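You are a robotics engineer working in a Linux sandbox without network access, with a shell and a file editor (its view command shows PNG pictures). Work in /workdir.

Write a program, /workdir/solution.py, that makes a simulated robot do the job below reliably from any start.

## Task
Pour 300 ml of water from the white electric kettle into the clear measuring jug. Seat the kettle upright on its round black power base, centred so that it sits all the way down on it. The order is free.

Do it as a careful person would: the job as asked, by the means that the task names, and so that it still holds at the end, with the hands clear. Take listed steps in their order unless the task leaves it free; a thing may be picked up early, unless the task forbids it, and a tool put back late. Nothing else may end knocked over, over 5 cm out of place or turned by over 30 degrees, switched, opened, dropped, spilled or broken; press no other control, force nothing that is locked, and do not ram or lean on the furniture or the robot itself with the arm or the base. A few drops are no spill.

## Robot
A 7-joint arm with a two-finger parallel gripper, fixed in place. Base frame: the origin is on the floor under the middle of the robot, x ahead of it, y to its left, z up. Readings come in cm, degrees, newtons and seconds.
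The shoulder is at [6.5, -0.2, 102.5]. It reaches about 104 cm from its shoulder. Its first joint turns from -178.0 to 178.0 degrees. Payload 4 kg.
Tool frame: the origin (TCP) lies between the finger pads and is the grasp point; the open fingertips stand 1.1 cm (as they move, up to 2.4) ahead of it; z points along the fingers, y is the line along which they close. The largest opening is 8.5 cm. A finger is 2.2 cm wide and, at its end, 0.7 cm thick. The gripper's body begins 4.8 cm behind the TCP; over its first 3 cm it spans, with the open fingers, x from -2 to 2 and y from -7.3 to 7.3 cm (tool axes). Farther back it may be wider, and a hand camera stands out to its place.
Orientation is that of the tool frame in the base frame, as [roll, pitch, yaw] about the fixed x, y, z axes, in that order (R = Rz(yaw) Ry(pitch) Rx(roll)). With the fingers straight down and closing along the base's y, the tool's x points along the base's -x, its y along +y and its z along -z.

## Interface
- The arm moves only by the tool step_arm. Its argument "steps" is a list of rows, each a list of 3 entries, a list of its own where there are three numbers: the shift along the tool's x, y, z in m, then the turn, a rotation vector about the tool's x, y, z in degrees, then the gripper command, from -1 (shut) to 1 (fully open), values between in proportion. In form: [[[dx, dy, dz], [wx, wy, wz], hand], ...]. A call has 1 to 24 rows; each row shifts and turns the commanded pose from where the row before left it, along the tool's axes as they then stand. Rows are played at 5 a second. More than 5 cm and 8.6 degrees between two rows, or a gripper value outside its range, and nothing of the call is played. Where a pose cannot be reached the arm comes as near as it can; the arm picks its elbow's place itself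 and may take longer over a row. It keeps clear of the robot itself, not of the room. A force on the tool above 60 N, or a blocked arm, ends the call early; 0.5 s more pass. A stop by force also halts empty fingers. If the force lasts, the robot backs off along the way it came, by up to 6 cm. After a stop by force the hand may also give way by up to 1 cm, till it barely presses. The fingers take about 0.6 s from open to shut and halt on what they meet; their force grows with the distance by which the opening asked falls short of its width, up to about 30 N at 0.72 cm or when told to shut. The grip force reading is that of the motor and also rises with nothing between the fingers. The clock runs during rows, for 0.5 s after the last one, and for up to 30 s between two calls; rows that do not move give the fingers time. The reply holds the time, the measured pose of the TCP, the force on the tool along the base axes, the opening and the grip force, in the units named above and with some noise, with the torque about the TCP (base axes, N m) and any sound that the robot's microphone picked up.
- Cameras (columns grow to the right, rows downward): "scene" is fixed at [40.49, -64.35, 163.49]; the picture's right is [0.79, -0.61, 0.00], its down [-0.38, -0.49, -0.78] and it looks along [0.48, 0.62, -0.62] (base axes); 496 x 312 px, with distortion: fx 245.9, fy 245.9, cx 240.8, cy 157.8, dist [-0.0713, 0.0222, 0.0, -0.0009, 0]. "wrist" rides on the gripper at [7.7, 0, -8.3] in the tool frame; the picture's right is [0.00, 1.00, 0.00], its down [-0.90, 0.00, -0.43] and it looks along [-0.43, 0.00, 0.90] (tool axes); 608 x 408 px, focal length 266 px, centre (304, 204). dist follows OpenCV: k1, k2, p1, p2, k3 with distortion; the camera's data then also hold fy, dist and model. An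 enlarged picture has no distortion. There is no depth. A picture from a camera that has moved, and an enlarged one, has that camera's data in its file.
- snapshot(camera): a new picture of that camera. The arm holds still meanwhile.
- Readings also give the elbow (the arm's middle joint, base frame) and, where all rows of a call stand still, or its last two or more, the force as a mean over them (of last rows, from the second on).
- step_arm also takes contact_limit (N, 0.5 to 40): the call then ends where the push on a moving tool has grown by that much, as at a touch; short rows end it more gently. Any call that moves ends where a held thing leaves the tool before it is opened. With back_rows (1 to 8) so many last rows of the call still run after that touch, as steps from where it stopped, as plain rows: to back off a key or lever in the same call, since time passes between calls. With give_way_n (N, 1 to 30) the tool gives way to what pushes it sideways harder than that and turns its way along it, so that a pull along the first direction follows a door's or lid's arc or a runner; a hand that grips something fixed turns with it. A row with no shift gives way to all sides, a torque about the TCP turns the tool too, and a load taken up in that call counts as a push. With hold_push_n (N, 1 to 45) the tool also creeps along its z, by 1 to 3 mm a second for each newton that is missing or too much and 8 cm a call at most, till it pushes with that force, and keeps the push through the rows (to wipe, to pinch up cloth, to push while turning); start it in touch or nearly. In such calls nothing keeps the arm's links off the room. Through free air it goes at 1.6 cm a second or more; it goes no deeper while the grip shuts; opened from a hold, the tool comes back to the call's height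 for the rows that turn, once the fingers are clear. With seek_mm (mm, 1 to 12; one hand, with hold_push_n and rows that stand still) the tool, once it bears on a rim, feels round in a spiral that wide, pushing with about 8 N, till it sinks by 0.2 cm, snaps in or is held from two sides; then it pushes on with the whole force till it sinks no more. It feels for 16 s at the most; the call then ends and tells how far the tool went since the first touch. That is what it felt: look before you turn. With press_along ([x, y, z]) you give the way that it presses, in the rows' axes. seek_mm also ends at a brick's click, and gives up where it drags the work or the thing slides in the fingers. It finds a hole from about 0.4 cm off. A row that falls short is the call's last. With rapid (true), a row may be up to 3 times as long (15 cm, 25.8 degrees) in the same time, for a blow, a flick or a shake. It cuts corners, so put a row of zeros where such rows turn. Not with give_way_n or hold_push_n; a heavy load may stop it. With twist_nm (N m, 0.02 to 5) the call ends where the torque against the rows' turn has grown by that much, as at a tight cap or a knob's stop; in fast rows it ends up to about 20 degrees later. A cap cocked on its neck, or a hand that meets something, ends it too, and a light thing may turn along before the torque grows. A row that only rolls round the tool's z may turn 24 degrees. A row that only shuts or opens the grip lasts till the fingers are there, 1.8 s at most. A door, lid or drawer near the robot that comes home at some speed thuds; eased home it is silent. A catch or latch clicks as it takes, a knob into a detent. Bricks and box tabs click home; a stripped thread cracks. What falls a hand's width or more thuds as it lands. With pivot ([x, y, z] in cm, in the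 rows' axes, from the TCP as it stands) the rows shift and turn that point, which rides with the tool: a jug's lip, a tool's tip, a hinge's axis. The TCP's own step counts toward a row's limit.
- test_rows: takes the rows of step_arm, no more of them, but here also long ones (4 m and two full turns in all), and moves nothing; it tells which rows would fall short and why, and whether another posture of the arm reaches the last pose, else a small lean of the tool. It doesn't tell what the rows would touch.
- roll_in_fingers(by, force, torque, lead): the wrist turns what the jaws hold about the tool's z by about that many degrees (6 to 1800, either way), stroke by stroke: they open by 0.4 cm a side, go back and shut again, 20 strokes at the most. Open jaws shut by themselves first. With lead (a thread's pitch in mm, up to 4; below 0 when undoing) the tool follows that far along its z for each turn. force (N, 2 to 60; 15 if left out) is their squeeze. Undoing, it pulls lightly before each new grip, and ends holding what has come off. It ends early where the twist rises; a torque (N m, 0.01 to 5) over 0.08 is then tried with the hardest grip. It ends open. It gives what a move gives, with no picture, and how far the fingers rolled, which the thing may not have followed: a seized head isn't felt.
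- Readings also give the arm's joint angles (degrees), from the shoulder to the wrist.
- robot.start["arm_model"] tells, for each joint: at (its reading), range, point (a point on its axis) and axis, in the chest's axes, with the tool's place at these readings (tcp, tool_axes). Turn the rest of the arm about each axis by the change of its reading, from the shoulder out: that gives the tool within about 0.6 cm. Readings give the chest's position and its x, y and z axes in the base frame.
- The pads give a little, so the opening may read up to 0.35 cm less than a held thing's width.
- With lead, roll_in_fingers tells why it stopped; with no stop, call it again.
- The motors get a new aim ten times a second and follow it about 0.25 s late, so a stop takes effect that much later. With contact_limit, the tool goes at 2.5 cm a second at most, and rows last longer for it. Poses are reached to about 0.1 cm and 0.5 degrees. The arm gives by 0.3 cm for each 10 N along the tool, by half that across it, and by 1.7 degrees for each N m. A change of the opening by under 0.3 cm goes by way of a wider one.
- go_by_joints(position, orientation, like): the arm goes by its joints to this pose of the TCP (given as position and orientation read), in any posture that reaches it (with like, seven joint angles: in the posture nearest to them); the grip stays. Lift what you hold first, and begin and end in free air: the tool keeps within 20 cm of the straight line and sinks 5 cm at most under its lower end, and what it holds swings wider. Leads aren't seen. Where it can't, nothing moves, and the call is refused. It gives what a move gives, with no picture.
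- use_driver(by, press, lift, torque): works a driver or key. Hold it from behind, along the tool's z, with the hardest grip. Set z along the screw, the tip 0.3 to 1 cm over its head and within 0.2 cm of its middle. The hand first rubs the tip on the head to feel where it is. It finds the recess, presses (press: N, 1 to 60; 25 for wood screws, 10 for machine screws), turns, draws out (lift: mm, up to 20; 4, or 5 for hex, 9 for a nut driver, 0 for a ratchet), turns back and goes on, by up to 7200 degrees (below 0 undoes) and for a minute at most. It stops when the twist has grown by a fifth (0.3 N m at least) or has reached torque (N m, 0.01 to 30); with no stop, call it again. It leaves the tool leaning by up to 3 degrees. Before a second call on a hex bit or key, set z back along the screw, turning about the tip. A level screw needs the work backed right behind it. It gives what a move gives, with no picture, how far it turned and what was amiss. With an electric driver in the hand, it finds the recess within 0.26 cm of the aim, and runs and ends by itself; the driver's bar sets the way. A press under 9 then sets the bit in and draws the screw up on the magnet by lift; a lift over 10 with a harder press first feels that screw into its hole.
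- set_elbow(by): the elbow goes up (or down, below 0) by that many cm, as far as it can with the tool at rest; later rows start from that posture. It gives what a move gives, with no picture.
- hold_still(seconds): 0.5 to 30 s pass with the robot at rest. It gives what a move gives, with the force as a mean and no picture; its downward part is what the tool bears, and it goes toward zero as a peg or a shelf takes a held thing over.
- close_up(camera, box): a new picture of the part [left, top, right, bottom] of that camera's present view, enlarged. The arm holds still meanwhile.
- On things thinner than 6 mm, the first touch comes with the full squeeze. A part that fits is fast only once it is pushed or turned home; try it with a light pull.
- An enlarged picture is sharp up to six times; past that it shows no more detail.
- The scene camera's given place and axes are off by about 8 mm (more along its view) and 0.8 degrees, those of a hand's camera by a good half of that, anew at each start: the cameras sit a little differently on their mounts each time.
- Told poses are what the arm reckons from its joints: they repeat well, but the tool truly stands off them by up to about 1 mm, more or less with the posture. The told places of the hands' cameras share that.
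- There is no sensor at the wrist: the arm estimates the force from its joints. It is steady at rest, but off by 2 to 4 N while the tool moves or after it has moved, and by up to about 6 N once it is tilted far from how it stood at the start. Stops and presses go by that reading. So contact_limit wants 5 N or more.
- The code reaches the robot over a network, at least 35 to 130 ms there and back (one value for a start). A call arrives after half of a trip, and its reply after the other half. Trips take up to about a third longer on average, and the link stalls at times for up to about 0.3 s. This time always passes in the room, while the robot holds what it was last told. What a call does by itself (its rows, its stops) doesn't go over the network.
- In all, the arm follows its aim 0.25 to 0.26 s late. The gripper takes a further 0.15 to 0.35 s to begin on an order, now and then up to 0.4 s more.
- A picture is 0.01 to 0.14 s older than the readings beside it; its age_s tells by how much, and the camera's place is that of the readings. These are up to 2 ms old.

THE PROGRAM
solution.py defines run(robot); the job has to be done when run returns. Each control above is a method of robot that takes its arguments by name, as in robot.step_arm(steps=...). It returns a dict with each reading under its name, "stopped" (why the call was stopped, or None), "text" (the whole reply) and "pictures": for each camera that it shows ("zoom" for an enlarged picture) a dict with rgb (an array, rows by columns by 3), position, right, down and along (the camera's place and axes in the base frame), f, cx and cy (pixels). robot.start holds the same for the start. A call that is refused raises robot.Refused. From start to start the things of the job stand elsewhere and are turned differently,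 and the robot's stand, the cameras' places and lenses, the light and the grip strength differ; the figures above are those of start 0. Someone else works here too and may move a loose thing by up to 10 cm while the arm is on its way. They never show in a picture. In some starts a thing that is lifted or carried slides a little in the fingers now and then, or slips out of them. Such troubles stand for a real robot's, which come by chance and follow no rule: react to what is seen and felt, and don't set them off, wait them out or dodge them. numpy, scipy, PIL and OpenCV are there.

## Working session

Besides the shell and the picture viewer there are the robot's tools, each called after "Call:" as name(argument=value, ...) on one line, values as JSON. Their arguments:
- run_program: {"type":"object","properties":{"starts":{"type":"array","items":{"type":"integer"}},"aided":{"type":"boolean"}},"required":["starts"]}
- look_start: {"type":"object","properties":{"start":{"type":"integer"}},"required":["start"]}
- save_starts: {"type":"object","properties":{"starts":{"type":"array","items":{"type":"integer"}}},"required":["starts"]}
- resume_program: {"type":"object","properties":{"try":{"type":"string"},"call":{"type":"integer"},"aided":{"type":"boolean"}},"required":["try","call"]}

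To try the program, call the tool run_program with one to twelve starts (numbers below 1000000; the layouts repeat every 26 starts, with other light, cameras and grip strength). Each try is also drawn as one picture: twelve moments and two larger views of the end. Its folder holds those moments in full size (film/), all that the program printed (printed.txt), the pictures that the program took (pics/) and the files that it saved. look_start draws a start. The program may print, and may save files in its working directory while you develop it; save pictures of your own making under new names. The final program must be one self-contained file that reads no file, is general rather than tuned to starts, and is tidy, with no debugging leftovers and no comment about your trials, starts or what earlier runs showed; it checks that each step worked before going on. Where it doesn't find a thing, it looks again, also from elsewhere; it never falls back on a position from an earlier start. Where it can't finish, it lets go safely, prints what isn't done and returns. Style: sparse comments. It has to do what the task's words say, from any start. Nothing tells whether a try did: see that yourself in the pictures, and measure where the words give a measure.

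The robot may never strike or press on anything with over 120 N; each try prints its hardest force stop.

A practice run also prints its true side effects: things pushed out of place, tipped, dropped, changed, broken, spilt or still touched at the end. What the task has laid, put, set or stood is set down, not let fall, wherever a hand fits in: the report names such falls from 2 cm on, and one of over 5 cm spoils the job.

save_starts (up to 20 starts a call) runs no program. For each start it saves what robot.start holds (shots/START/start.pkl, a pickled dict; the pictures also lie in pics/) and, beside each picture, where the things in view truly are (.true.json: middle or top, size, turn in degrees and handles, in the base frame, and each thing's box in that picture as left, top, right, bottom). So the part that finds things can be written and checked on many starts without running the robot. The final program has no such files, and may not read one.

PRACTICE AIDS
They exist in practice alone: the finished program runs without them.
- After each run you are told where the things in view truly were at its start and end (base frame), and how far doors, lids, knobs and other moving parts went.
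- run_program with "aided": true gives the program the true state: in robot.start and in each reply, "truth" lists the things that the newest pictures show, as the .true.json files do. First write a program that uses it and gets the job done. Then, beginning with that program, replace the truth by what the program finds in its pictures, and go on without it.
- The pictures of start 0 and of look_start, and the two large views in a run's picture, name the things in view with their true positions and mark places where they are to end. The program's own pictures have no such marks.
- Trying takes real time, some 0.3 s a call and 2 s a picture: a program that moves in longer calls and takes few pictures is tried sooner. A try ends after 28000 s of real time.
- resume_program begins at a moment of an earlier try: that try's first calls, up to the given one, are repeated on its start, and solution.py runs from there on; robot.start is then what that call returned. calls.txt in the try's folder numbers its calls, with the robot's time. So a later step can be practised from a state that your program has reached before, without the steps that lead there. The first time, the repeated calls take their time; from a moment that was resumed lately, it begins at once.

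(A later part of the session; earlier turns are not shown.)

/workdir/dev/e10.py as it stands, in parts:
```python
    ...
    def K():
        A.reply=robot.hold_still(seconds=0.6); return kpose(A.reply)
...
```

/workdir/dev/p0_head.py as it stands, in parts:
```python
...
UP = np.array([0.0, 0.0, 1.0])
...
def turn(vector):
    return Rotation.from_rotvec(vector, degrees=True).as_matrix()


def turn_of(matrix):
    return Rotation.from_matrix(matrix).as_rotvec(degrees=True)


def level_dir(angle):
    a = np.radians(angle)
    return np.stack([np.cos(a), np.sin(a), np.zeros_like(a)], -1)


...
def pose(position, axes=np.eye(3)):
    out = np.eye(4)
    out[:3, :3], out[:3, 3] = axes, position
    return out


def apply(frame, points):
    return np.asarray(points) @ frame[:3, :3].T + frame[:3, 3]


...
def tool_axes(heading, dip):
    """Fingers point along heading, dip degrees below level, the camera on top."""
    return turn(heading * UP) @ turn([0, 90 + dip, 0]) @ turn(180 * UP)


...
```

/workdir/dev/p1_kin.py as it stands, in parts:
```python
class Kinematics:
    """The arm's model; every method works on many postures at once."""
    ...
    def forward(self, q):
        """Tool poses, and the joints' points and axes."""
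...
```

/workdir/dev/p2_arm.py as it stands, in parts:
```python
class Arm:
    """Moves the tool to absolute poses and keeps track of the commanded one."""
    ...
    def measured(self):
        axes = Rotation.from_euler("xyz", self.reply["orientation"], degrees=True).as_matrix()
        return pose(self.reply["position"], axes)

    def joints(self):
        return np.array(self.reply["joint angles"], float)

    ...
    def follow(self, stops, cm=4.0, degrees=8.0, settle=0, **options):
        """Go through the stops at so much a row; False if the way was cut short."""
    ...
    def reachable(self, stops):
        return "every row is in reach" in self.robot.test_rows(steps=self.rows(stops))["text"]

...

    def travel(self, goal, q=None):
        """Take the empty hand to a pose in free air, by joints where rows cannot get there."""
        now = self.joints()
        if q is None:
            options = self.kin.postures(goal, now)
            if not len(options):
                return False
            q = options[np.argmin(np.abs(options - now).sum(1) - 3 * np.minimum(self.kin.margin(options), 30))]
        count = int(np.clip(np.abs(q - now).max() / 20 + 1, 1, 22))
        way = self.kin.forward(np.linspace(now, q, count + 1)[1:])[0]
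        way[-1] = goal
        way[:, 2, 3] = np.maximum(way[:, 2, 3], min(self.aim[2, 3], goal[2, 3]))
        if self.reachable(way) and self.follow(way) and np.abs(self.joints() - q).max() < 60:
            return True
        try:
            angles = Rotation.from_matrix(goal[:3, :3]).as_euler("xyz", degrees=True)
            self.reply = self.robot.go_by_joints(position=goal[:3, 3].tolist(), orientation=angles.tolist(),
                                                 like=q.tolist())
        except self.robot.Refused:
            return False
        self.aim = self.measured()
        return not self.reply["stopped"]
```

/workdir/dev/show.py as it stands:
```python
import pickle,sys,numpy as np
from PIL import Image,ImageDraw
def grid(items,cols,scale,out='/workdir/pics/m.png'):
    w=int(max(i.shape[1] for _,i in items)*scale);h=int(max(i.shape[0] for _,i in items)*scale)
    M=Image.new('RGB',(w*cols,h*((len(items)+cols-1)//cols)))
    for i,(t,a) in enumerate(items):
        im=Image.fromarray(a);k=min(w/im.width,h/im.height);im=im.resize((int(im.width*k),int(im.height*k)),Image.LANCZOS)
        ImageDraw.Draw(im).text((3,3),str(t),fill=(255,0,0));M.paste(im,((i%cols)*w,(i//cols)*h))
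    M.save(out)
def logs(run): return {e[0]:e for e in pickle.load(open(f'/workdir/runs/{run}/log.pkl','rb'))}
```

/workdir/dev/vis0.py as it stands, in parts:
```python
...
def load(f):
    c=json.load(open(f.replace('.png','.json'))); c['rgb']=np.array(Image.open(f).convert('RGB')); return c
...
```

Call:
run_program(starts=[2,28,54,80], aided=true)

```text
start 2: the program ran to its end; ended at 144 s after 95 calls; force stops 0; side effects: none; picture: runs/018_start2/film.png
truly, at the start (base frame, cm): electric kettle middle [34.3, 33.0, 97.8], turned 15.0 degrees; measuring jug middle [32.9, 3.4, 95.2], turned 11.0 degrees; kettle base top [81.8, 17.2, 89.7], turned -92.0 degrees; kettle lid middle [31.6, 32.3, 107.9], turned to -0.0 degrees (shut 0.0, open 82.0); kettle switch middle [39.2, 24.3, 90.2], turned to -0.0 degrees (shut 0.0, open 14.0); dish cloth middle [40.9, -16.3, 89.4], its own corners [[38.8, -12.6, 88.1], [35.0, -18.3, 88.1], [48.1, -23.5, 88.1], [50.4, -4.9, 88.1]], 30% lying open; kitchen scale tare button middle [57.9, -8.0, 89.9], slid to -0.0 (shut 0.0, open 0.2)
truly, at the end (base frame, cm): electric kettle middle [34.2, 33.1, 97.8], turned 15.0 degrees; measuring jug middle [32.9, 3.4, 95.2], turned 11.0 degrees; kettle base top [81.8, 17.2, 89.7], turned -92.0 degrees; kettle switch middle [39.1, 24.4, 90.2], turned to 0.0 degrees (shut 0.0, open 14.0); kettle lid middle [31.5, 32.4, 107.9], turned to -0.0 degrees (shut 0.0, open 82.0); teaspoon middle [51.0, 39.5, 88.7], turned -82.0 degrees; top drawer middle [43.8, 32.5, 76.6], slid to 0.0 (shut 0.0, open 47.5); tumbler middle [64.2, 40.5, 95.0], turned -90.0 degrees; tumbler middle [64.2, 50.0, 95.0], turned -90.0 degrees; dish brush middle [50.7, 62.0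, 90.0], turned -91.0 degrees; second drawer middle [43.8, 32.5, 62.5], slid to 0.0 (shut 0.0, open 47.5); kitchen scale middle [66.5, -2.5, 88.9], turned -90.0 degrees; dish rack middle [72.5, 54.0, 94.3], turned -90.0 degrees; kettle base middle [81.8, 17.2, 89.1], turned -92.0 degrees; dish cloth middle [40.9, -16.3, 89.4], its own corners [[38.8, -12.6, 88.1], [35.0, -18.3, 88.1], [48.1, -23.5, 88.1], [50.4, -4.9, 88.1]], 30% lying open
truly, parts that move: kettle lid turns from 0 (shut) to 82 (open) degrees: -0 at the start, -0 to -0 on the way, -0 at the end; kettle switch turns from 0 (shut) to 14 (open) degrees: -0 at the start, -0 to -0 on the way, 0 at the end; kitchen scale tare button slides from 0 (shut) to 2 (open) mm: -0 at the start, -0 to -0 on the way, -0 at the end; top drawer slides from 0 (shut) to 475 (open) mm: 0 at the start, 0 to 0 on the way, 0 at the end; second drawer slides from 0 (shut) to 475 (open) mm: 0 at the start, 0 to 0 on the way, 0 at the end
grip 18.6
True
== 9.2 11.3 0.9 0 True moved r 0 0 0 s 0.0 -0.0 0.0 [143.3, -84.4, 104.8, 113.0, -25.3, 33.0, 30.1]
 open 8.45 0.0 r 0 0 -1 s 0.0 -0.2 0.0
  up 8.4 -15.77 r -4 -10 -6 s -0.7 0.6 -0.7
  level 8.4 -13.25 r -4 -9 -6 s -0.7 0.7 -0.7
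  tilt 8.4 -14.88 r -7 4 -4 s -0.5 0.8 -0.7
  back 8.32 -13.92 r -7 -10 -9 s -0.6 0.8 -1.0
  hover 8.32 -11.8 r -7 -10 -9 s -0.7 0.8 -1.0
  down 8.45 3.49 r -7 -9 -9 s -0.6 0.9 -0.7
  release r 0 0 1 s -0.0 -0.0 -0.0 | away r 0 0 0 s -0.0 0.0 0.0
== 9.2 11.3 1.8 0 True moved r 0 0 0 s 0.0 0.1 -0.0 [144.9, -83.8, 105.4, 112.7, -27.2, 33.0, 31.4]
 open 8.36 0.0 r 0 0 0 s 0.0 0.0 0.0
  up 8.27 -13.72 r -2 -5 -9 s -0.2 0.1 0.1
  level 8.25 -13.05 r -2 -5 -9 s -0.3 0.1 0.0
  tilt 8.16 -14.76 r 0 2 -2 s -0.2 0.2 0.0
  back 8.36 -12.68 r -3 -6 -9 s -0.3 0.2 0.0
  hover 8.36 -13.96 r -3 -6 -9 s -0.4 0.2 0.1
  down 8.4 5.74 r -3 -6 -8 s -0.3 0.3 0.1
  release r 0 0 2 s -0.0 0.2 -0.0 | away r 0 0 0 s 0.0 0.0 0.0
== 9.2 11.3 1.3 8 True moved r 0 0 1 s 0.0 0.5 0.0 [146.1, -74.6, 107.6, 111.7, -27.3, 34.9, 27.4]
 open 8.32 0.2 r 0 0 2 s 0.0 0.5 0.0
  up 8.36 -15.73 r -1 -6 0 s -0.3 0.2 -0.0
  level 8.36 -12.12 r -1 -6 0 s -0.4 0.3 0.1
  tilt 8.32 -17.15 r -3 3 -1 s -0.2 0.2 -0.1
  back 8.47 -12.65 r -3 -8 0 s -0.7 0.4 -0.2
  hover 8.47 -12.95 r -3 -8 0 s -0.7 0.4 -0.1
  down 8.4 1.67 r -3 -8 0 s -0.6 0.5 0.1
  release r 0 0 0 s -0.1 0.1 -0.0 | away r 0 0 0 s 0.0 -0.0 0.0

start 28: the program ran to its end; ended at 145 s after 94 calls; force stops 0; side effects: none; picture: runs/018_start28/film.png
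truly, at the start (base frame, cm): electric kettle middle [34.3, 33.0, 97.8], turned 15.0 degrees; measuring jug middle [32.9, 3.4, 95.2], turned 11.0 degrees; kettle base top [81.8, 17.2, 89.7], turned -92.0 degrees; kettle lid middle [31.6, 32.3, 107.9], turned to -0.0 degrees (shut 0.0, open 82.0); kettle switch middle [39.2, 24.3, 90.2], turned to -0.0 degrees (shut 0.0, open 14.0); teaspoon middle [51.0, 39.5, 88.7], turned -82.0 degrees; tumbler middle [64.2, 40.5, 95.0], turned -90.0 degrees
truly, at the end (base frame, cm): electric kettle middle [34.2, 33.0, 97.8], turned 16.0 degrees; measuring jug middle [32.9, 3.4, 95.2], turned 11.0 degrees; kettle base top [81.8, 17.2, 89.7], turned -92.0 degrees; kettle switch middle [39.2, 24.4, 90.2], turned to 0.0 degrees (shut 0.0, open 14.0); kettle lid middle [31.5, 32.3, 107.9], turned to -0.0 degrees (shut 0.0, open 82.0); teaspoon middle [51.0, 39.5, 88.7], turned -82.0 degrees; top drawer middle [43.8, 32.5, 76.6], slid to 0.0 (shut 0.0, open 47.5); tumbler middle [64.2, 40.5, 95.0], turned -90.0 degrees; tumbler middle [64.2, 50.0, 95.0], turned -90.0 degrees; dish brush middle [50.7, 62.0, 90.0], turned -91.0 degrees; second drawer middle [43.8, 32.5, 62.5], slid to 0.0 (shut 0.0, open 47.5); kitchen scale tare button middle [57.9, -8.0, 89.9], slid to -0.0 (shut 0.0, open 0.2); kitchen scale middle [66.5, -2.5, 88.9], turned -90.0 degrees; dish rack middle [72.5, 54.0, 94.3], turned -90.0 degrees; kettle base middle [81.8, 17.2, 89.1], turned -92.0 degrees; dish cloth middle [40.9, -16.3, 89.4], its own corners [[38.8, -12.6, 88.1], [35.0, -18.3, 88.1], [48.1, -23.5, 88.1], [50.4, -4.9, 88.1]], 30% lying open
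truly, parts that move: kettle lid turns from 0 (shut) to 82 (open) degrees: -0 at the start, -0 to -0 on the way, -0 at the end; kettle switch turns from 0 (shut) to 14 (open) degrees: -0 at the start, -0 to -0 on the way, 0 at the end; top drawer slides from 0 (shut) to 475 (open) mm: 0 at the start, 0 to 0 on the way, 0 at the end; second drawer slides from 0 (shut) to 475 (open) mm: 0 at the start, 0 to 0 on the way, 0 at the end; kitchen scale tare button slides from 0 (shut) to 2 (open) mm: -0 at the start, -0 to -0 on the way, -0 at the end
grip 24.8
True
== 9.2 11.3 0.9 0 True moved r 0 0 0 s 0.0 -0.0 0.0 [6.3, 50.7, -1.5, 111.6, -82.3, 91.3, 72.2]
 open 8.48 0.1 r 0 0 0 s 0.0 -0.1 0.0
  up 8.37 -16.94 r -5 -10 -7 s -0.7 0.8 -1.0
  level 8.37 -16.85 r -5 -10 -7 s -0.7 0.7 -0.9
  tilt 8.45 -16.97 r -7 4 -3 s -0.6 0.8 -0.8
  back 8.32 -16.39 r -7 -10 -9 s -0.7 0.9 -1.1
  hover 8.32 -16.09 r -7 -10 -9 s -0.7 0.9 -1.2
  down 8.48 -0.28 r -8 -10 -8 s -0.7 1.0 -0.8
  release r 0 0 1 s -0.1 -0.1 -0.0 | away r 0 0 0 s 0.0 -0.0 0.0
== 9.2 11.3 1.8 0 True moved r 0 0 0 s 0.0 -0.0 0.0 [7.6, 50.8, -1.3, 110.8, -82.6, 91.5, 71.7]
 open 8.37 0.1 r 0 0 -1 s 0.0 -0.1 0.0
  up 8.32 -16.8 r -2 -6 -9 s -0.2 0.2 0.0
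  level 8.27 -16.95 r -2 -6 -8 s -0.2 0.2 0.0
  tilt 8.24 -17.01 r -1 1 -2 s -0.3 0.2 0.0
  back 8.37 -15.93 r -2 -6 -7 s -0.4 0.1 0.0
  hover 8.37 -16.61 r -2 -6 -7 s -0.3 0.2 0.0
  down 8.48 -1.52 r -2 -6 -8 s -0.4 0.2 0.2
  release r 0 0 1 s -0.1 0.1 -0.0 | away r 0 0 0 s -0.0 0.0 0.0
== 9.2 11.3 1.3 8 True moved r 0 0 2 s 0.0 0.5 0.0 [9.6, 44.9, 1.0, 110.9, -80.2, 86.3, 65.9]
 open 8.32 0.0 r 0 0 1 s 0.0 0.5 0.1
  up 8.37 -18.1 r -1 -6 0 s -0.3 0.2 -0.1
  level 8.37 -17.18 r -1 -6 0 s -0.3 0.2 -0.1
  tilt 8.32 -16.87 r -3 3 -2 s -0.2 0.1 -0.1
  back 8.4 -15.32 r -2 -6 0 s -0.4 0.2 -0.1
  hover 8.4 -17.19 r -2 -7 1 s -0.4 0.2 -0.1
  down 8.45 -0.68 r -2 -6 1 s -0.4 0.3 0.1
  release r 0 0 1 s -0.1 -0.1 -0.0 | away r 0 0 0 s 0.0 0.0 0.0

start 54: the program ran to its end; ended at 147 s after 95 calls; force stops 0; side effects: none; picture: runs/018_start54/film.png
truly, at the start (base frame, cm): electric kettle middle [34.3, 33.0, 97.8], turned 15.0 degrees; measuring jug middle [32.9, 3.4, 95.2], turned 11.0 degrees; kettle base top [81.8, 17.2, 89.7], turned -92.0 degrees; dish cloth middle [40.9, -16.3, 89.4], its own corners [[38.8, -12.6, 88.1], [35.0, -18.3, 88.1], [48.1, -23.5, 88.1], [50.4, -4.9, 88.1]], 30% lying open; kettle lid middle [31.6, 32.3, 107.9], turned to -0.0 degrees (shut 0.0, open 82.0); kitchen scale tare button middle [57.9, -8.0, 89.9], slid to -0.0 (shut 0.0, open 0.2); kettle switch middle [39.2, 24.3, 90.2], turned to -0.0 degrees (shut 0.0, open 14.0); teapot lid middle [69.4, -22.5, 100.9], turned 0.0 degrees
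truly, at the end (base frame, cm): electric kettle middle [34.2, 33.0, 97.8], turned 15.0 degrees; measuring jug middle [32.9, 3.4, 95.2], turned 11.0 degrees; kettle base top [81.8, 17.2, 89.7], turned -92.0 degrees; kettle switch middle [39.1, 24.4, 90.2], turned to 0.0 degrees (shut 0.0, open 14.0); kettle lid middle [31.5, 32.4, 107.9], turned to -0.0 degrees (shut 0.0, open 82.0); teaspoon middle [51.0, 39.5, 88.7], turned -82.0 degrees; top drawer middle [43.8, 32.5, 76.6], slid to 0.0 (shut 0.0, open 47.5); tumbler middle [64.2, 40.5, 95.0], turned -90.0 degrees; tumbler middle [64.2, 50.0, 95.0], turned -90.0 degrees; dish brush middle [50.7, 62.0, 90.0], turned -91.0 degrees; second drawer middle [43.8, 32.5, 62.5], slid to 0.0 (shut 0.0, open 47.5); kitchen scale middle [66.5, -2.5, 88.9], turned -90.0 degrees; dish rack middle [72.5, 54.0, 94.3], turned -90.0 degrees; kettle base middle [81.8, 17.2, 89.1], turned -92.0 degrees; dish cloth middle [40.9, -16.3, 89.4], its own corners [[38.8, -12.6, 88.1], [35.0, -18.3, 88.1], [48.1, -23.5, 88.1], [50.4, -4.9, 88.1]], 30% lying open
truly, parts that move: kettle lid turns from 0 (shut) to 82 (open) degrees: -0 at the start, -0 to -0 on the way, -0 at the end; kitchen scale tare button slides from 0 (shut) to 2 (open) mm: -0 at the start, -0 to -0 on the way, -0 at the end; kettle switch turns from 0 (shut) to 14 (open) degrees: -0 at the start, -0 to -0 on the way, 0 at the end; top drawer slides from 0 (shut) to 475 (open) mm: 0 at the start, 0 to 0 on the way, 0 at the end; second drawer slides from 0 (shut) to 475 (open) mm: 0 at the start, 0 to 0 on the way, 0 at the end
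grip 23.6
True
== 9.2 11.3 0.9 0 True moved r 0 0 0 s 0.0 -0.0 0.0 [144.3, -80.2, 109.5, 113.1, -34.8, 36.0, 38.9]
 open 8.47 0.1 r 0 0 0 s 0.0 -0.1 0.0
  up 8.36 -18.68 r -4 -9 -6 s -0.7 0.7 -0.9
  level 8.36 -17.64 r -4 -9 -6 s -0.7 0.6 -0.9
  tilt 8.4 -16.88 r -8 4 -4 s -0.6 0.8 -0.7
  back 8.32 -17.65 r -7 -10 -9 s -0.7 0.9 -1.1
  hover 8.32 -19.24 r -7 -10 -9 s -0.7 0.8 -1.0
  down 8.45 -2.05 r -7 -9 -9 s -0.7 1.0 -0.8
  release r 0 0 0 s -0.1 0.1 -0.0 | away r 0 0 0 s 0.0 0.0 0.0
== 9.2 11.3 1.8 0 True moved r 0 0 0 s -0.0 0.0 -0.0 [145.8, -80.2, 109.1, 112.8, -34.7, 35.3, 38.4]
 open 8.36 0.0 r 0 0 0 s 0.0 -0.0 -0.0
  up 8.27 -17.55 r -2 -5 -10 s -0.2 0.1 0.0
  level 8.27 -18.7 r -2 -5 -9 s -0.3 0.0 0.1
  tilt 8.21 -15.91 r -1 2 -3 s -0.2 0.2 0.0
  back 8.36 -16.11 r -2 -6 -8 s -0.3 0.2 0.1
  hover 8.36 -16.51 r -2 -6 -7 s -0.3 0.2 0.1
  down 8.45 0.53 r -2 -6 -7 s -0.4 0.2 0.2
  release r 0 0 1 s -0.3 0.2 0.0 | away r 0 0 0 s 0.0 0.0 0.0
== 9.2 11.3 1.3 8 True moved r 0 0 1 s 0.1 0.4 0.0 [146.5, -71.2, 111.1, 113.0, -35.0, 35.8, 34.1]
 open 8.4 0.0 r 0 0 2 s 0.1 0.6 0.0
  up 8.45 -18.93 r -1 -5 -1 s -0.5 0.2 -0.1
  level 8.4 -16.82 r -1 -5 -1 s -0.4 0.3 -0.1
  tilt 8.4 -18.16 r -4 4 -2 s -0.4 0.3 -0.1
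  back 8.45 -17.25 r -6 -8 -3 s -0.8 0.6 -0.4
  hover 8.45 -17.21 r -6 -8 -4 s -0.8 0.6 -0.5
  down 8.47 -1.87 r -6 -8 -3 s -0.8 0.6 -0.2
  release r 0 0 0 s -0.1 0.0 0.0 | away r 0 0 0 s 0.0 0.0 0.0

start 80: the program ran to its end; ended at 150 s after 94 calls; force stops 0; side effects: none; picture: runs/018_start80/film.png
truly, at the start (base frame, cm): electric kettle middle [34.3, 33.0, 97.8], turned 15.0 degrees; measuring jug middle [32.9, 3.4, 95.2], turned 11.0 degrees; kettle base top [81.8, 17.2, 89.7], turned -92.0 degrees; kettle lid middle [31.6, 32.3, 107.9], turned to -0.0 degrees (shut 0.0, open 82.0); kettle switch middle [39.2, 24.3, 90.2], turned to -0.0 degrees (shut 0.0, open 14.0); teaspoon middle [51.0, 39.5, 88.7], turned -82.0 degrees
truly, at the end (base frame, cm): electric kettle middle [34.2, 33.1, 97.8], turned 16.0 degrees; measuring jug middle [32.9, 3.4, 95.2], turned 11.0 degrees; kettle base top [81.8, 17.2, 89.7], turned -92.0 degrees; kettle switch middle [39.1, 24.5, 90.2], turned to 0.0 degrees (shut 0.0, open 14.0); kettle lid middle [31.5, 32.4, 107.9], turned to -0.0 degrees (shut 0.0, open 82.0); teaspoon middle [51.0, 39.5, 88.7], turned -82.0 degrees; top drawer middle [43.8, 32.5, 76.6], slid to 0.0 (shut 0.0, open 47.5); tumbler middle [64.2, 40.5, 95.0], turned -90.0 degrees; tumbler middle [64.2, 50.0, 95.0], turned -90.0 degrees; dish brush middle [50.7, 62.0, 90.0], turned -91.0 degrees; second drawer middle [43.8, 32.5, 62.5], slid to 0.0 (shut 0.0, open 47.5); kitchen scale tare button middle [57.9, -8.0, 89.9], slid to -0.0 (shut 0.0, open 0.2); kitchen scale middle [66.5, -2.5, 88.9], turned -90.0 degrees; dish rack middle [72.5, 54.0, 94.3], turned -90.0 degrees; kettle base middle [81.8, 17.2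, 89.1], turned -92.0 degrees; dish cloth middle [40.9, -16.3, 89.4], its own corners [[38.8, -12.6, 88.1], [35.0, -18.3, 88.1], [48.1, -23.5, 88.1], [50.4, -4.9, 88.1]], 30% lying open
truly, parts that move: kettle lid turns from 0 (shut) to 82 (open) degrees: -0 at the start, -0 to -0 on the way, -0 at the end; kettle switch turns from 0 (shut) to 14 (open) degrees: -0 at the start, -0 to -0 on the way, 0 at the end; top drawer slides from 0 (shut) to 475 (open) mm: 0 at the start, 0 to 0 on the way, 0 at the end; second drawer slides from 0 (shut) to 475 (open) mm: 0 at the start, 0 to 0 on the way, 0 at the end; kitchen scale tare button slides from 0 (shut) to 2 (open) mm: -0 at the start, -0 to -0 on the way, -0 at the end
grip 21.7
True
== 9.2 11.3 0.9 0 True moved r 0 0 0 s 0.0 -0.0 0.0 [5.5, 50.8, -2.8, 111.1, -81.7, 90.4, 71.8]
 open 8.43 0.0 r 0 0 0 s 0.0 -0.1 -0.0
  up 8.36 -8.79 r -4 -10 -6 s -0.7 0.7 -0.9
  level 8.36 -8.8 r -4 -10 -6 s -0.7 0.6 -0.8
  tilt 8.4 -9.07 r -7 4 -4 s -0.5 0.7 -0.6
  back 8.31 -7.63 r -7 -10 -10 s -0.6 0.8 -1.1
  hover 8.31 -7.52 r -7 -10 -9 s -0.6 0.8 -1.1
  down 8.43 8.18 r -8 -9 -9 s -0.6 0.9 -0.8
  release r 0 0 1 s -0.1 -0.0 0.0 | away r 0 0 0 s -0.0 -0.0 -0.0
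== 9.2 11.3 1.8 0 True moved r 0 0 0 s 0.0 0.0 0.0 [6.5, 50.9, -3.4, 110.5, -82.1, 89.7, 71.0]
 open 8.4 0.0 r 0 0 0 s 0.0 0.0 0.0
  up 8.31 -8.93 r -2 -5 -10 s -0.1 0.1 -0.0
  level 8.28 -8.34 r -2 -5 -10 s -0.2 0.1 0.0
  tilt 8.19 -8.74 r -1 1 -3 s -0.2 0.2 -0.0
  back 8.36 -7.3 r -3 -6 -9 s -0.3 0.2 -0.1
  hover 8.36 -7.54 r -3 -6 -9 s -0.3 0.2 -0.1
  down 8.48 10.46 r -2 -5 -9 s -0.3 0.3 0.2
  release r 0 0 2 s -0.0 0.2 -0.0 | away r 0 0 0 s -0.0 0.0 0.0
== 9.2 11.3 1.3 8 True moved r 0 0 2 s 0.0 0.5 -0.0 [8.3, 45.3, -1.2, 110.4, -79.5, 84.9, 65.6]
 open 8.4 0.0 r 0 0 2 s 0.1 0.6 0.0
  up 8.43 -10.91 r -1 -6 -1 s -0.3 0.1 -0.1
  level 8.4 -11.25 r -1 -6 0 s -0.4 0.2 -0.0
  tilt 8.4 -9.21 r -4 3 -2 s -0.3 0.2 -0.2
  back 8.48 -8.12 r -4 -8 -1 s -0.7 0.5 -0.4
  hover 8.48 -9.06 r -4 -8 -2 s -0.7 0.5 -0.4
  down 8.48 7.5 r -5 -8 -1 s -0.7 0.6 -0.1
  release r 0 0 1 s -0.1 0.1 0.0 | away r 0 0 0 s 0.0 -0.0 0.0
```

View /workdir/runs/017_start23/film.png

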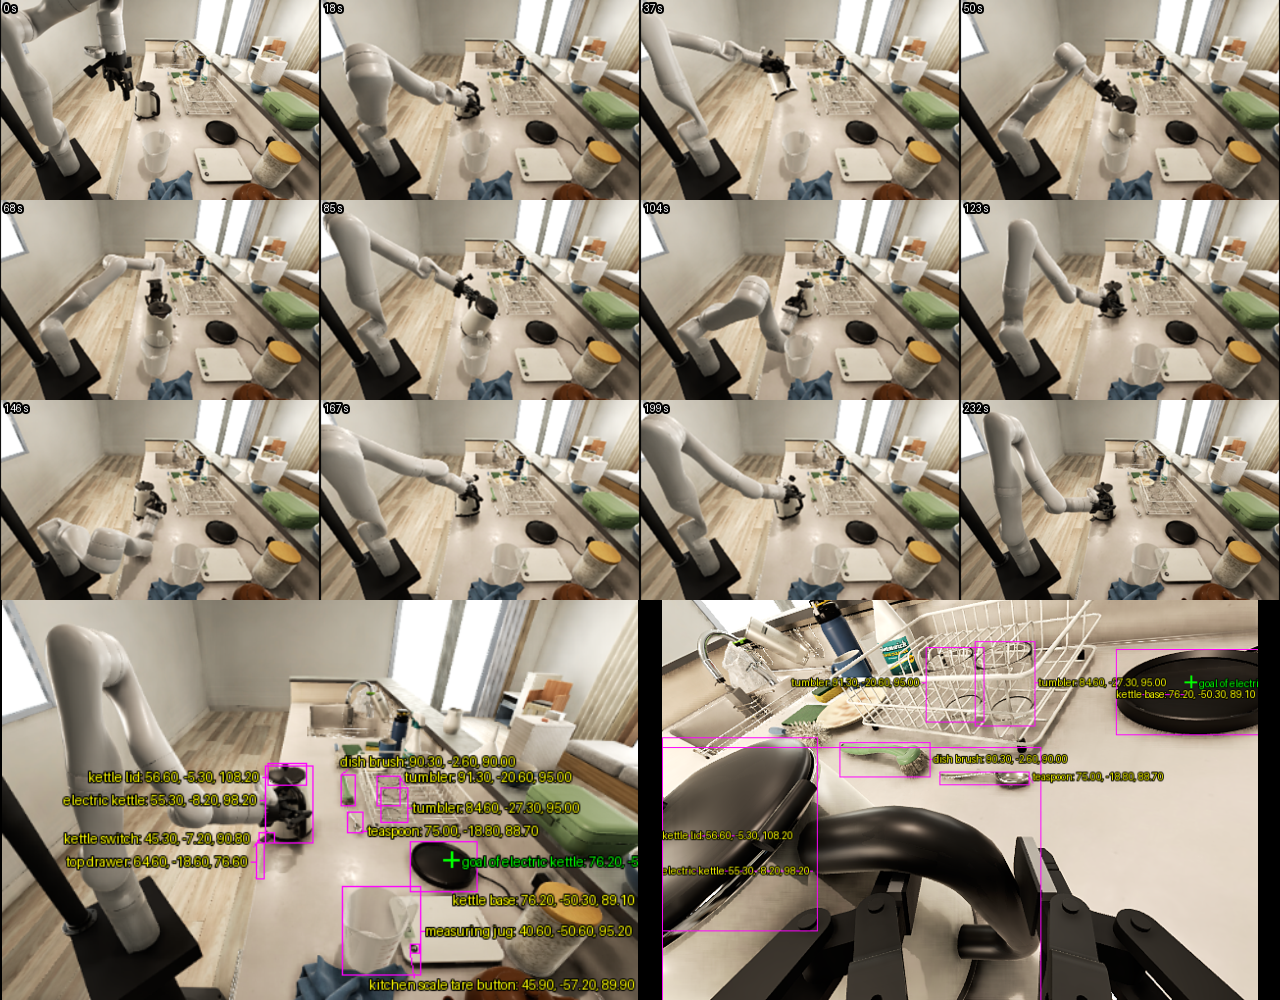

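```bash
cd /workdir/dev; python3 -c "
from show import *
L=pickle.load(open('/workdir/runs/018_start28/log.pkl','rb'))
print([e[0] for e in L])
M=pickle.load(open('/workdir/runs/018_start80/log.pkl','rb'))
grid([(e[0],e[1]['rgb']) for e in (L[5],L[7],L[8],M[7])],2,1.0)
"
```

```text
['k', 'pre', 'pre', 'level', 'level', 'pre', 'pre', 'level', 'level', 'pre', 'pre', 'level', 'level']
```

View /workdir/pics/m.png

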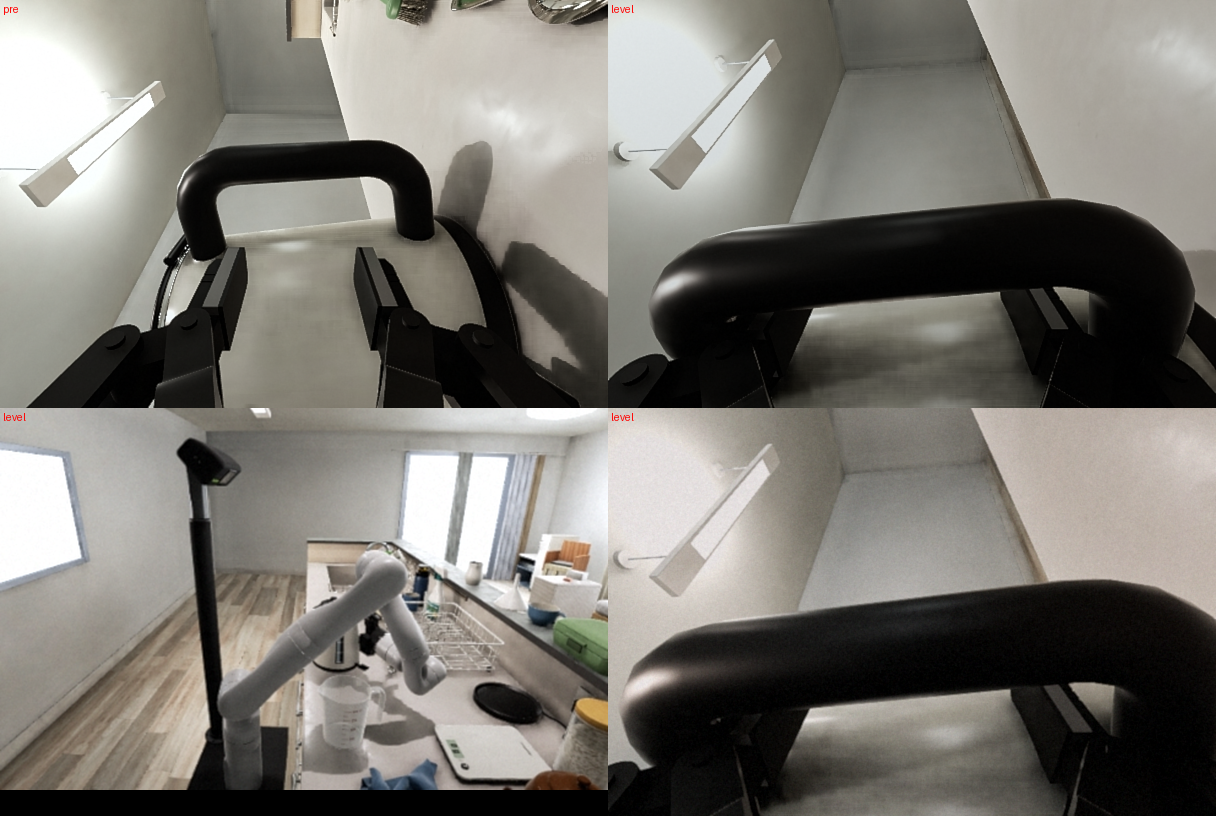

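```bash
cd /workdir/dev; cat > t4.py <<'E'
import pickle,numpy as np
exec(open('p0_head.py').read()); exec(open('p1_kin.py').read())
np.set_printoptions(precision=2,suppress=True)
for s in (0,6,23):
    d=pickle.load(open(f'../shots/{s}/start.pkl','rb')); K=Kinematics(d)
    T,P,A=K.forward(np.zeros((1,7))); print(s,d['chest position'],d['chest axes']); print(T[0]); print(np.c_[P[0],A[0],K.low,K.high]); print(d['pictures']['scene']['position'],d['joint angles'])
print([ (k,type(v).__name__) for k,v in d.items()]); print(d['text'][:1500] if 'text' in d else '')
print(np.array([np.r_[pickle.load(open(f'../shots/{s}/start.pkl','rb'))['pictures']['scene']['position'],pickle.load(open(f'../shots/{s}/start.pkl','rb'))['pictures']['wrist']['f']] for s in range(0,40,2)]))
E
python3 t4.py; grep -h "dish rack" -A0 ../runs/018_start2/pics/*.true.json 2>/dev/null | head -c 300; python3 - <<'E'
import pickle
L=pickle.load(open('/workdir/runs/013_start0/log.pkl','rb'))
for t in L[0][5]: print({k:v for k,v in t.items() if k in('name','centre','size','yaw','foot_top_z','top')})
E
```

```text
0 [-0.0, -0.01, 102.47] [[1.0, 0.0, 0.0], [0.0, 1.0, 0.0], [0.0, 0.0, 1.0]]
[[ -1.    -0.    -0.     6.  ]
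 [  0.    -1.    -0.     0.13]
 [ -0.    -0.     1.   206.94]
 [  0.     0.     0.     1.  ]]
[[   6.     -0.01   89.63    0.      0.      1.   -175.    175.  ]
 [   6.     -0.55  102.47    0.      1.      0.   -126.    126.  ]
 [   6.     -1.19  123.51   -0.      0.     -1.   -175.    175.  ]
 [   6.     -0.55  144.55    0.      1.      0.      2.    145.  ]
 [   6.      0.09  165.39    0.      0.     -1.   -175.    175.  ]
 [   6.      0.11  175.99    0.      1.     -0.   -117.    117.  ]
 [   6.01    0.13  192.73    0.      0.     -1.   -175.    175.  ]]
[ 40.49 -64.35 163.49] [65.5, 6.0, 6.7, 65.0, -0.8, 109.0, 121.0]
6 [0.01, -0.0, 102.49] [[1.0, 0.0002, 0.0], [-0.0002, 1.0, 0.0], [0.0, 0.0, 1.0]]
[[ -1.     0.     0.     6.01]
 [ -0.    -1.    -0.     0.13]
 [  0.    -0.     1.   206.94]
 [  0.     0.     0.     1.  ]]
[[   6.01    0.     89.65    0.      0.      1.   -175.    175.  ]
 [   6.01   -0.54  102.49   -0.      1.      0.   -126.    126.  ]
 [   6.01   -1.17  123.53    0.     -0.     -1.   -175.    175.  ]
 [   6.02   -0.54  144.56   -0.      1.      0.      2.    145.  ]
 [   6.02    0.1   165.41    0.     -0.     -1.   -175.    175.  ]
 [   6.01    0.12  175.99   -0.      1.      0.   -117.    117.  ]
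 [   6.01    0.13  192.73   -0.      0.     -1.   -175.    175.  ]]
[ 21.64  49.16 147.62] [-62.3, 7.9, 15.4, 63.0, -2.1, 109.4, -103.1]
23 [-0.01, -0.0, 102.47] [[1.0, 0.0002, 0.0], [-0.0002, 1.0, 0.0], [0.0, 0.0, 1.0]]
[[ -1.     0.     0.     5.99]
 [ -0.    -1.    -0.     0.13]
 [  0.    -0.     1.   206.93]
 [  0.     0.     0.     1.  ]]
[[   5.99    0.     89.63    0.      0.      1.   -175.    175.  ]
 [   5.99   -0.54  102.47   -0.      1.      0.   -126.    126.  ]
 [   5.99   -1.17  123.51   -0.     -0.     -1.   -175.    175.  ]
 [   5.99   -0.54  144.54   -0.      1.      0.      2.    145.  ]
 [   5.99    0.1   165.38   -0.     -0.     -1.   -175.    175.  ]
 [   5.99    0.12  175.98   -0.      1.      0.   -117.    117.  ]
 [   5.98    0.14  192.73   -0.      0.     -1.   -175.    175.  ]]
[  5.62 -64.38 147.58] [-27.5, 4.5, 24.2, 67.0, -2.0, 108.8, -129.0]
[('stopped', 'NoneType'), ('text', 'str'), ('t', 'float'), ('position', 'list'), ('orientation', 'list'), ('force', 'list'), ('torque', 'list'), ('width', 'float'), ('grasp_force', 'float'), ('joint angles', 'list'), ('elbow', 'list'), ('chest position', 'list'), ('chest axes', 'list'), ('pictures', 'dict'), ('arm_model', 'dict')]
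t: 0.0
position: [28.2, -24.87, 123.61]
orientation: [180.0, 0.1, -180.0]
force: [0.0, 0.0, 0.0]
torque: [0.0, 0.0, 0.0]
width: 8.53
grasp_force: 0.1
joint angles: [-27.5, 4.5, 24.2, 67.0, -2.0, 108.8, -129.0]
elbow: [8.89, -2.2, 144.41]
chest position: [-0.01, -0.0, 102.47]
chest axes: [[1.0, 0.0002, 0.0], [-0.0002, 1.0, 0.0], [0.0, 0.0, 1.0]]
[[ 40.49 -64.35 163.49 266.4 ]
 [ 22.46  49.55 147.32 266.4 ]
 [ 39.8   49.72 163.15 266.4 ]
 [ 21.64  49.16 147.62 266.4 ]
 [ 39.97 -63.98 147.94 266.4 ]
 [  5.28  49.34 163.37 266.4 ]
 [ 40.17 -64.09 147.66 266.4 ]
 [ 22.84 -64.47 147.83 266.4 ]
 [ 21.72 -64.33 163.39 266.4 ]
 [  5.81 -49.6  147.56 266.4 ]
 [ 40.29  64.39 163.34 266.4 ]
 [ 40.35 -64.06 147.83 266.4 ]
 [ 22.15 -64.12 147.6  266.4 ]
 [ 39.69 -64.22 163.52 266.4 ]
 [ 21.94 -64.   147.82 266.4 ]
 [ 22.11 -49.12 147.58 266.4 ]
 [  5.7  -49.58 147.49 266.4 ]
 [ 40.39 -64.17 147.64 266.4 ]
 [ 40.22 -49.04 147.8  266.4 ]
 [ 39.98 -49.12 147.58 266.4 ]]
{'name': 'electric kettle', 'centre': [36.1, 23.8, 97.8], 'size': [21.9, 15.6, 19.6], 'yaw': 27.0, 'foot_top_z': [88.0, 107.6]}
{'name': 'measuring jug', 'centre': [41.1, -1.8, 95.2], 'size': [17.3, 12.0, 14.5], 'yaw': 111.0, 'foot_top_z': [88.0, 102.5]}
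{'name': 'kettle base', 'top': [84.4, 7.7, 89.7], 'size': [2.0, 2.0], 'yaw': -79.0}
{'name': 'kettle lid', 'centre': [33.6, 22.6, 107.9]}
```

```bash
cd /workdir/dev; cp p1_kin.py old_kin.py; cp p2_arm.py old_arm.py
cat > p1_kin.py <<'E'


class Kinematics:
    """The arm's model; every method works on many postures at once."""

    def __init__(self, start):
        model = start["arm_model"]
        chest = pose(start["chest position"], np.array(start["chest axes"]).T)
        self.at = np.array(model["at"])
        self.low, self.high = np.array(model["range"]).T
        self.points = apply(chest, model["point"])
        self.axes = np.array(model["axis"]) @ chest[:3, :3].T
        self.tool = chest @ pose(model["tcp"], turn(turn_of(np.array(model["tool_axes"]).T)))
        tool, points = self.forward(np.zeros((1, 7)))
        self.shoulder = np.r_[points[0, 0, :2], points[0, 1, 2]]
        self.upper, self.fore, self.hand = np.diff(np.r_[points[0, 1::2, 2], tool[0, 2, 3]])

    def forward(self, q):
        """Tool poses and the places of the joints."""
        frame = np.tile(np.eye(4), (len(q), 1, 1))
        points = np.empty((len(q), 7, 3))
        for i in range(7):
            points[:, i] = frame[:, :3, :3] @ self.points[i] + frame[:, :3, 3]
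            frame[:, :3, :3] = frame[:, :3, :3] @ turn(np.outer(q[:, i] - self.at[i], self.axes[i]))
            frame[:, :3, 3] = points[:, i] - frame[:, :3, :3] @ self.points[i]
        return frame @ self.tool, points

    def inverse(self, poses, bend):
        """Joint angles with the elbow at its highest and the wrist bent up (-1) or down (1)."""
        wrist = poses[:, :3, 3] - self.hand * poses[:, :3, 2] - self.shoulder
        cosine = ((wrist ** 2).sum(1) - self.upper ** 2 - self.fore ** 2) / (2 * self.upper * self.fore)
        elbow = np.arccos(np.clip(cosine, -1, 1))
        swing = np.arctan2(wrist[:, 1], wrist[:, 0])
        lean = (np.arctan2(np.hypot(wrist[:, 0], wrist[:, 1]), wrist[:, 2])
                - np.arctan2(self.fore * np.sin(elbow), self.upper + self.fore * np.cos(elbow)))
        forearm = Rotation.from_euler("ZY", np.c_[swing, lean + elbow]).as_matrix()
        m = forearm.transpose(0, 2, 1) @ poses[:, :3, :3]
        return np.degrees(np.c_[swing, lean, 0 * lean, elbow, -np.arctan2(bend * m[:, 1, 2], bend * m[:, 0, 2]),
                                bend * np.arccos(np.clip(m[:, 2, 2], -1, 1)),
                                np.arctan2(bend * m[:, 2, 1], bend * m[:, 2, 0])])

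    def margin(self, q):
        """Degrees left to the nearest joint limit; a nearly straight elbow counts as one."""
        room = np.minimum(q - self.low, self.high - q)
        room[:, 3] = np.minimum(2 * (self.high[3] - q[:, 3]), q[:, 3] - 15)
        return room.min(1)
E
cat > t4.py <<'E'
import pickle,numpy as np
exec(open('p0_head.py').read()); exec(open('p1_kin.py').read())
np.set_printoptions(precision=1,suppress=True)
d=pickle.load(open(f'../shots/0/start.pkl','rb')); K=Kinematics(d)
print(K.shoulder,K.upper,K.fore,K.hand)
q=np.array([[30,20,0,100,40,-60,70],[-20,10,0,70,-100,50,-120.]]); T,_=K.forward(q)
print(K.inverse(T,-1),K.inverse(T,1))
def cam(pos,heading,dip):
    R=tool_axes(heading,dip); return pose(np.array(pos)-R@[7.7,0,-8.3],R)
for r,z,dip in ((26,148,70),(34,146,40),(36,144,42)):
    g=cam(K.shoulder*[1,1,0]+r*level_dir(20.)+z*UP,20,dip); print(g[:3,3],K.inverse(g[None],1))
E
python3 t4.py
```

```text
[  6.   -0.  102.5] 42.07997532579171 31.438545994506654 30.950001759725268
[[ 30.2  20.    0.  100.1  39.8 -59.9  70.2]
 [-19.9  10.    0.   69.9  80.1 -49.8  60. ]] [[  30.2   20.     0.   100.1 -140.2   59.9 -109.8]
 [ -19.9   10.     0.    69.9  -99.9   49.8 -120. ]]
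[ 26.3   7.4 137.6] [[ 20.  -13.8  -0.   56.   -0.  117.9   0. ]]
[ 39.3  12.1 134.8] [[ 20.  -23.3  -0.   87.8  -0.   65.5   0. ]]
[ 40.8  12.7 132.7] [[ 20.  -21.1  -0.   89.3  -0.   63.9   0. ]]
```

```bash
cd /workdir/dev; python3 - <<'E'
s=open('p2_arm.py').read()
i=s.index('    def travel')
s=s[:i]+'''    def raise_elbow(self):
        top = self.kin.forward(self.kin.inverse(self.aim[None], 1))[1][0, 3]
        if np.linalg.norm(top - self.reply["elbow"]) > 6:
            try:
                self.reply = self.robot.set_elbow(by=max(1.0, float(top[2] - self.reply["elbow"][2])))
            except self.robot.Refused:
                pass

    def travel(self, goal, bend):
        """Take the empty hand to a pose in free air, by joints where rows cannot get there."""
        now, q = self.joints(), self.kin.inverse(goal[None], bend)[0]
        count = int(np.clip(np.abs(q - now).max() / 20 + 1, 1, 22))
        way = self.kin.forward(np.linspace(now, q, count + 1)[1:])[0]
        way[-1] = goal
        way[:, 2, 3] = np.maximum(way[:, 2, 3], min(self.aim[2, 3], goal[2, 3]))
        if self.reachable(way) and self.follow(way) and np.abs(self.joints() - q).max() < 60:
            return True
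        try:
            angles = Rotation.from_matrix(goal[:3, :3]).as_euler("xyz", degrees=True)
            self.reply = self.robot.go_by_joints(position=goal[:3, 3].tolist(), orientation=angles.tolist(),
                                                 like=q.tolist())
        except self.robot.Refused:
            return False
        self.aim = self.measured()
        return not self.reply["stopped"]
'''
open('p2_arm.py','w').write(s)
E
cat > e11.py <<'E'
def run(robot):
    A=Arm(robot); log=[('start',p,A.reply['position'],A.reply['orientation'],A.reply['joint angles'],A.reply['truth'],8.5) for p in robot.start['pictures'].values()]
    def shot(tag,target=None,rad=0):
        r=robot.snapshot(camera='wrist'); p=r['pictures']['wrist']
        log.append((tag,p,A.reply['position'],A.reply['orientation'],A.reply['joint angles'],r['truth'],A.reply['width']))
    S=A.kin.shoulder*[1,1,0]
    try:
        for b,r,z,dip in [(b,25,133,64) for b in (55,35,15,-5,-25,-45)]+[(b,38,133,42) for b in (-35,-15,5,25,45)]:
            ok=A.travel(pose(S+r*level_dir(float(b))+z*UP,tool_axes(b,dip)),1); shot('s%d_%d'%(dip,b))
        print(ok,A.reply['t'],A.reply['joint angles'])
    finally:
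        pickle.dump(log,open('log.pkl','wb'))
E
cat p0_head.py p1_kin.py p2_arm.py dbg.py e11.py > ../solution.py
python3 - <<'E'
import pickle,numpy as np
exec(open('p0_head.py').read()); exec(open('p1_kin.py').read())
np.set_printoptions(precision=1,suppress=True)
d=pickle.load(open(f'../shots/0/start.pkl','rb')); K=Kinematics(d)
for r,z,dip in ((25,133,64),(38,133,42)):
    g=pose([6+r,0,z],tool_axes(0,dip)); print(apply(g,[7.7,0,-8.3]),K.inverse(g[None],1))
E
```

```text
[ 34.3   0.  143.8] [[  0.1 -19.3  -0.   72.9   0.  100.3  -0. ]]
[ 43.    0.  144.3] [[  0.  -19.7  -0.   88.    0.   63.7  -0. ]]
```

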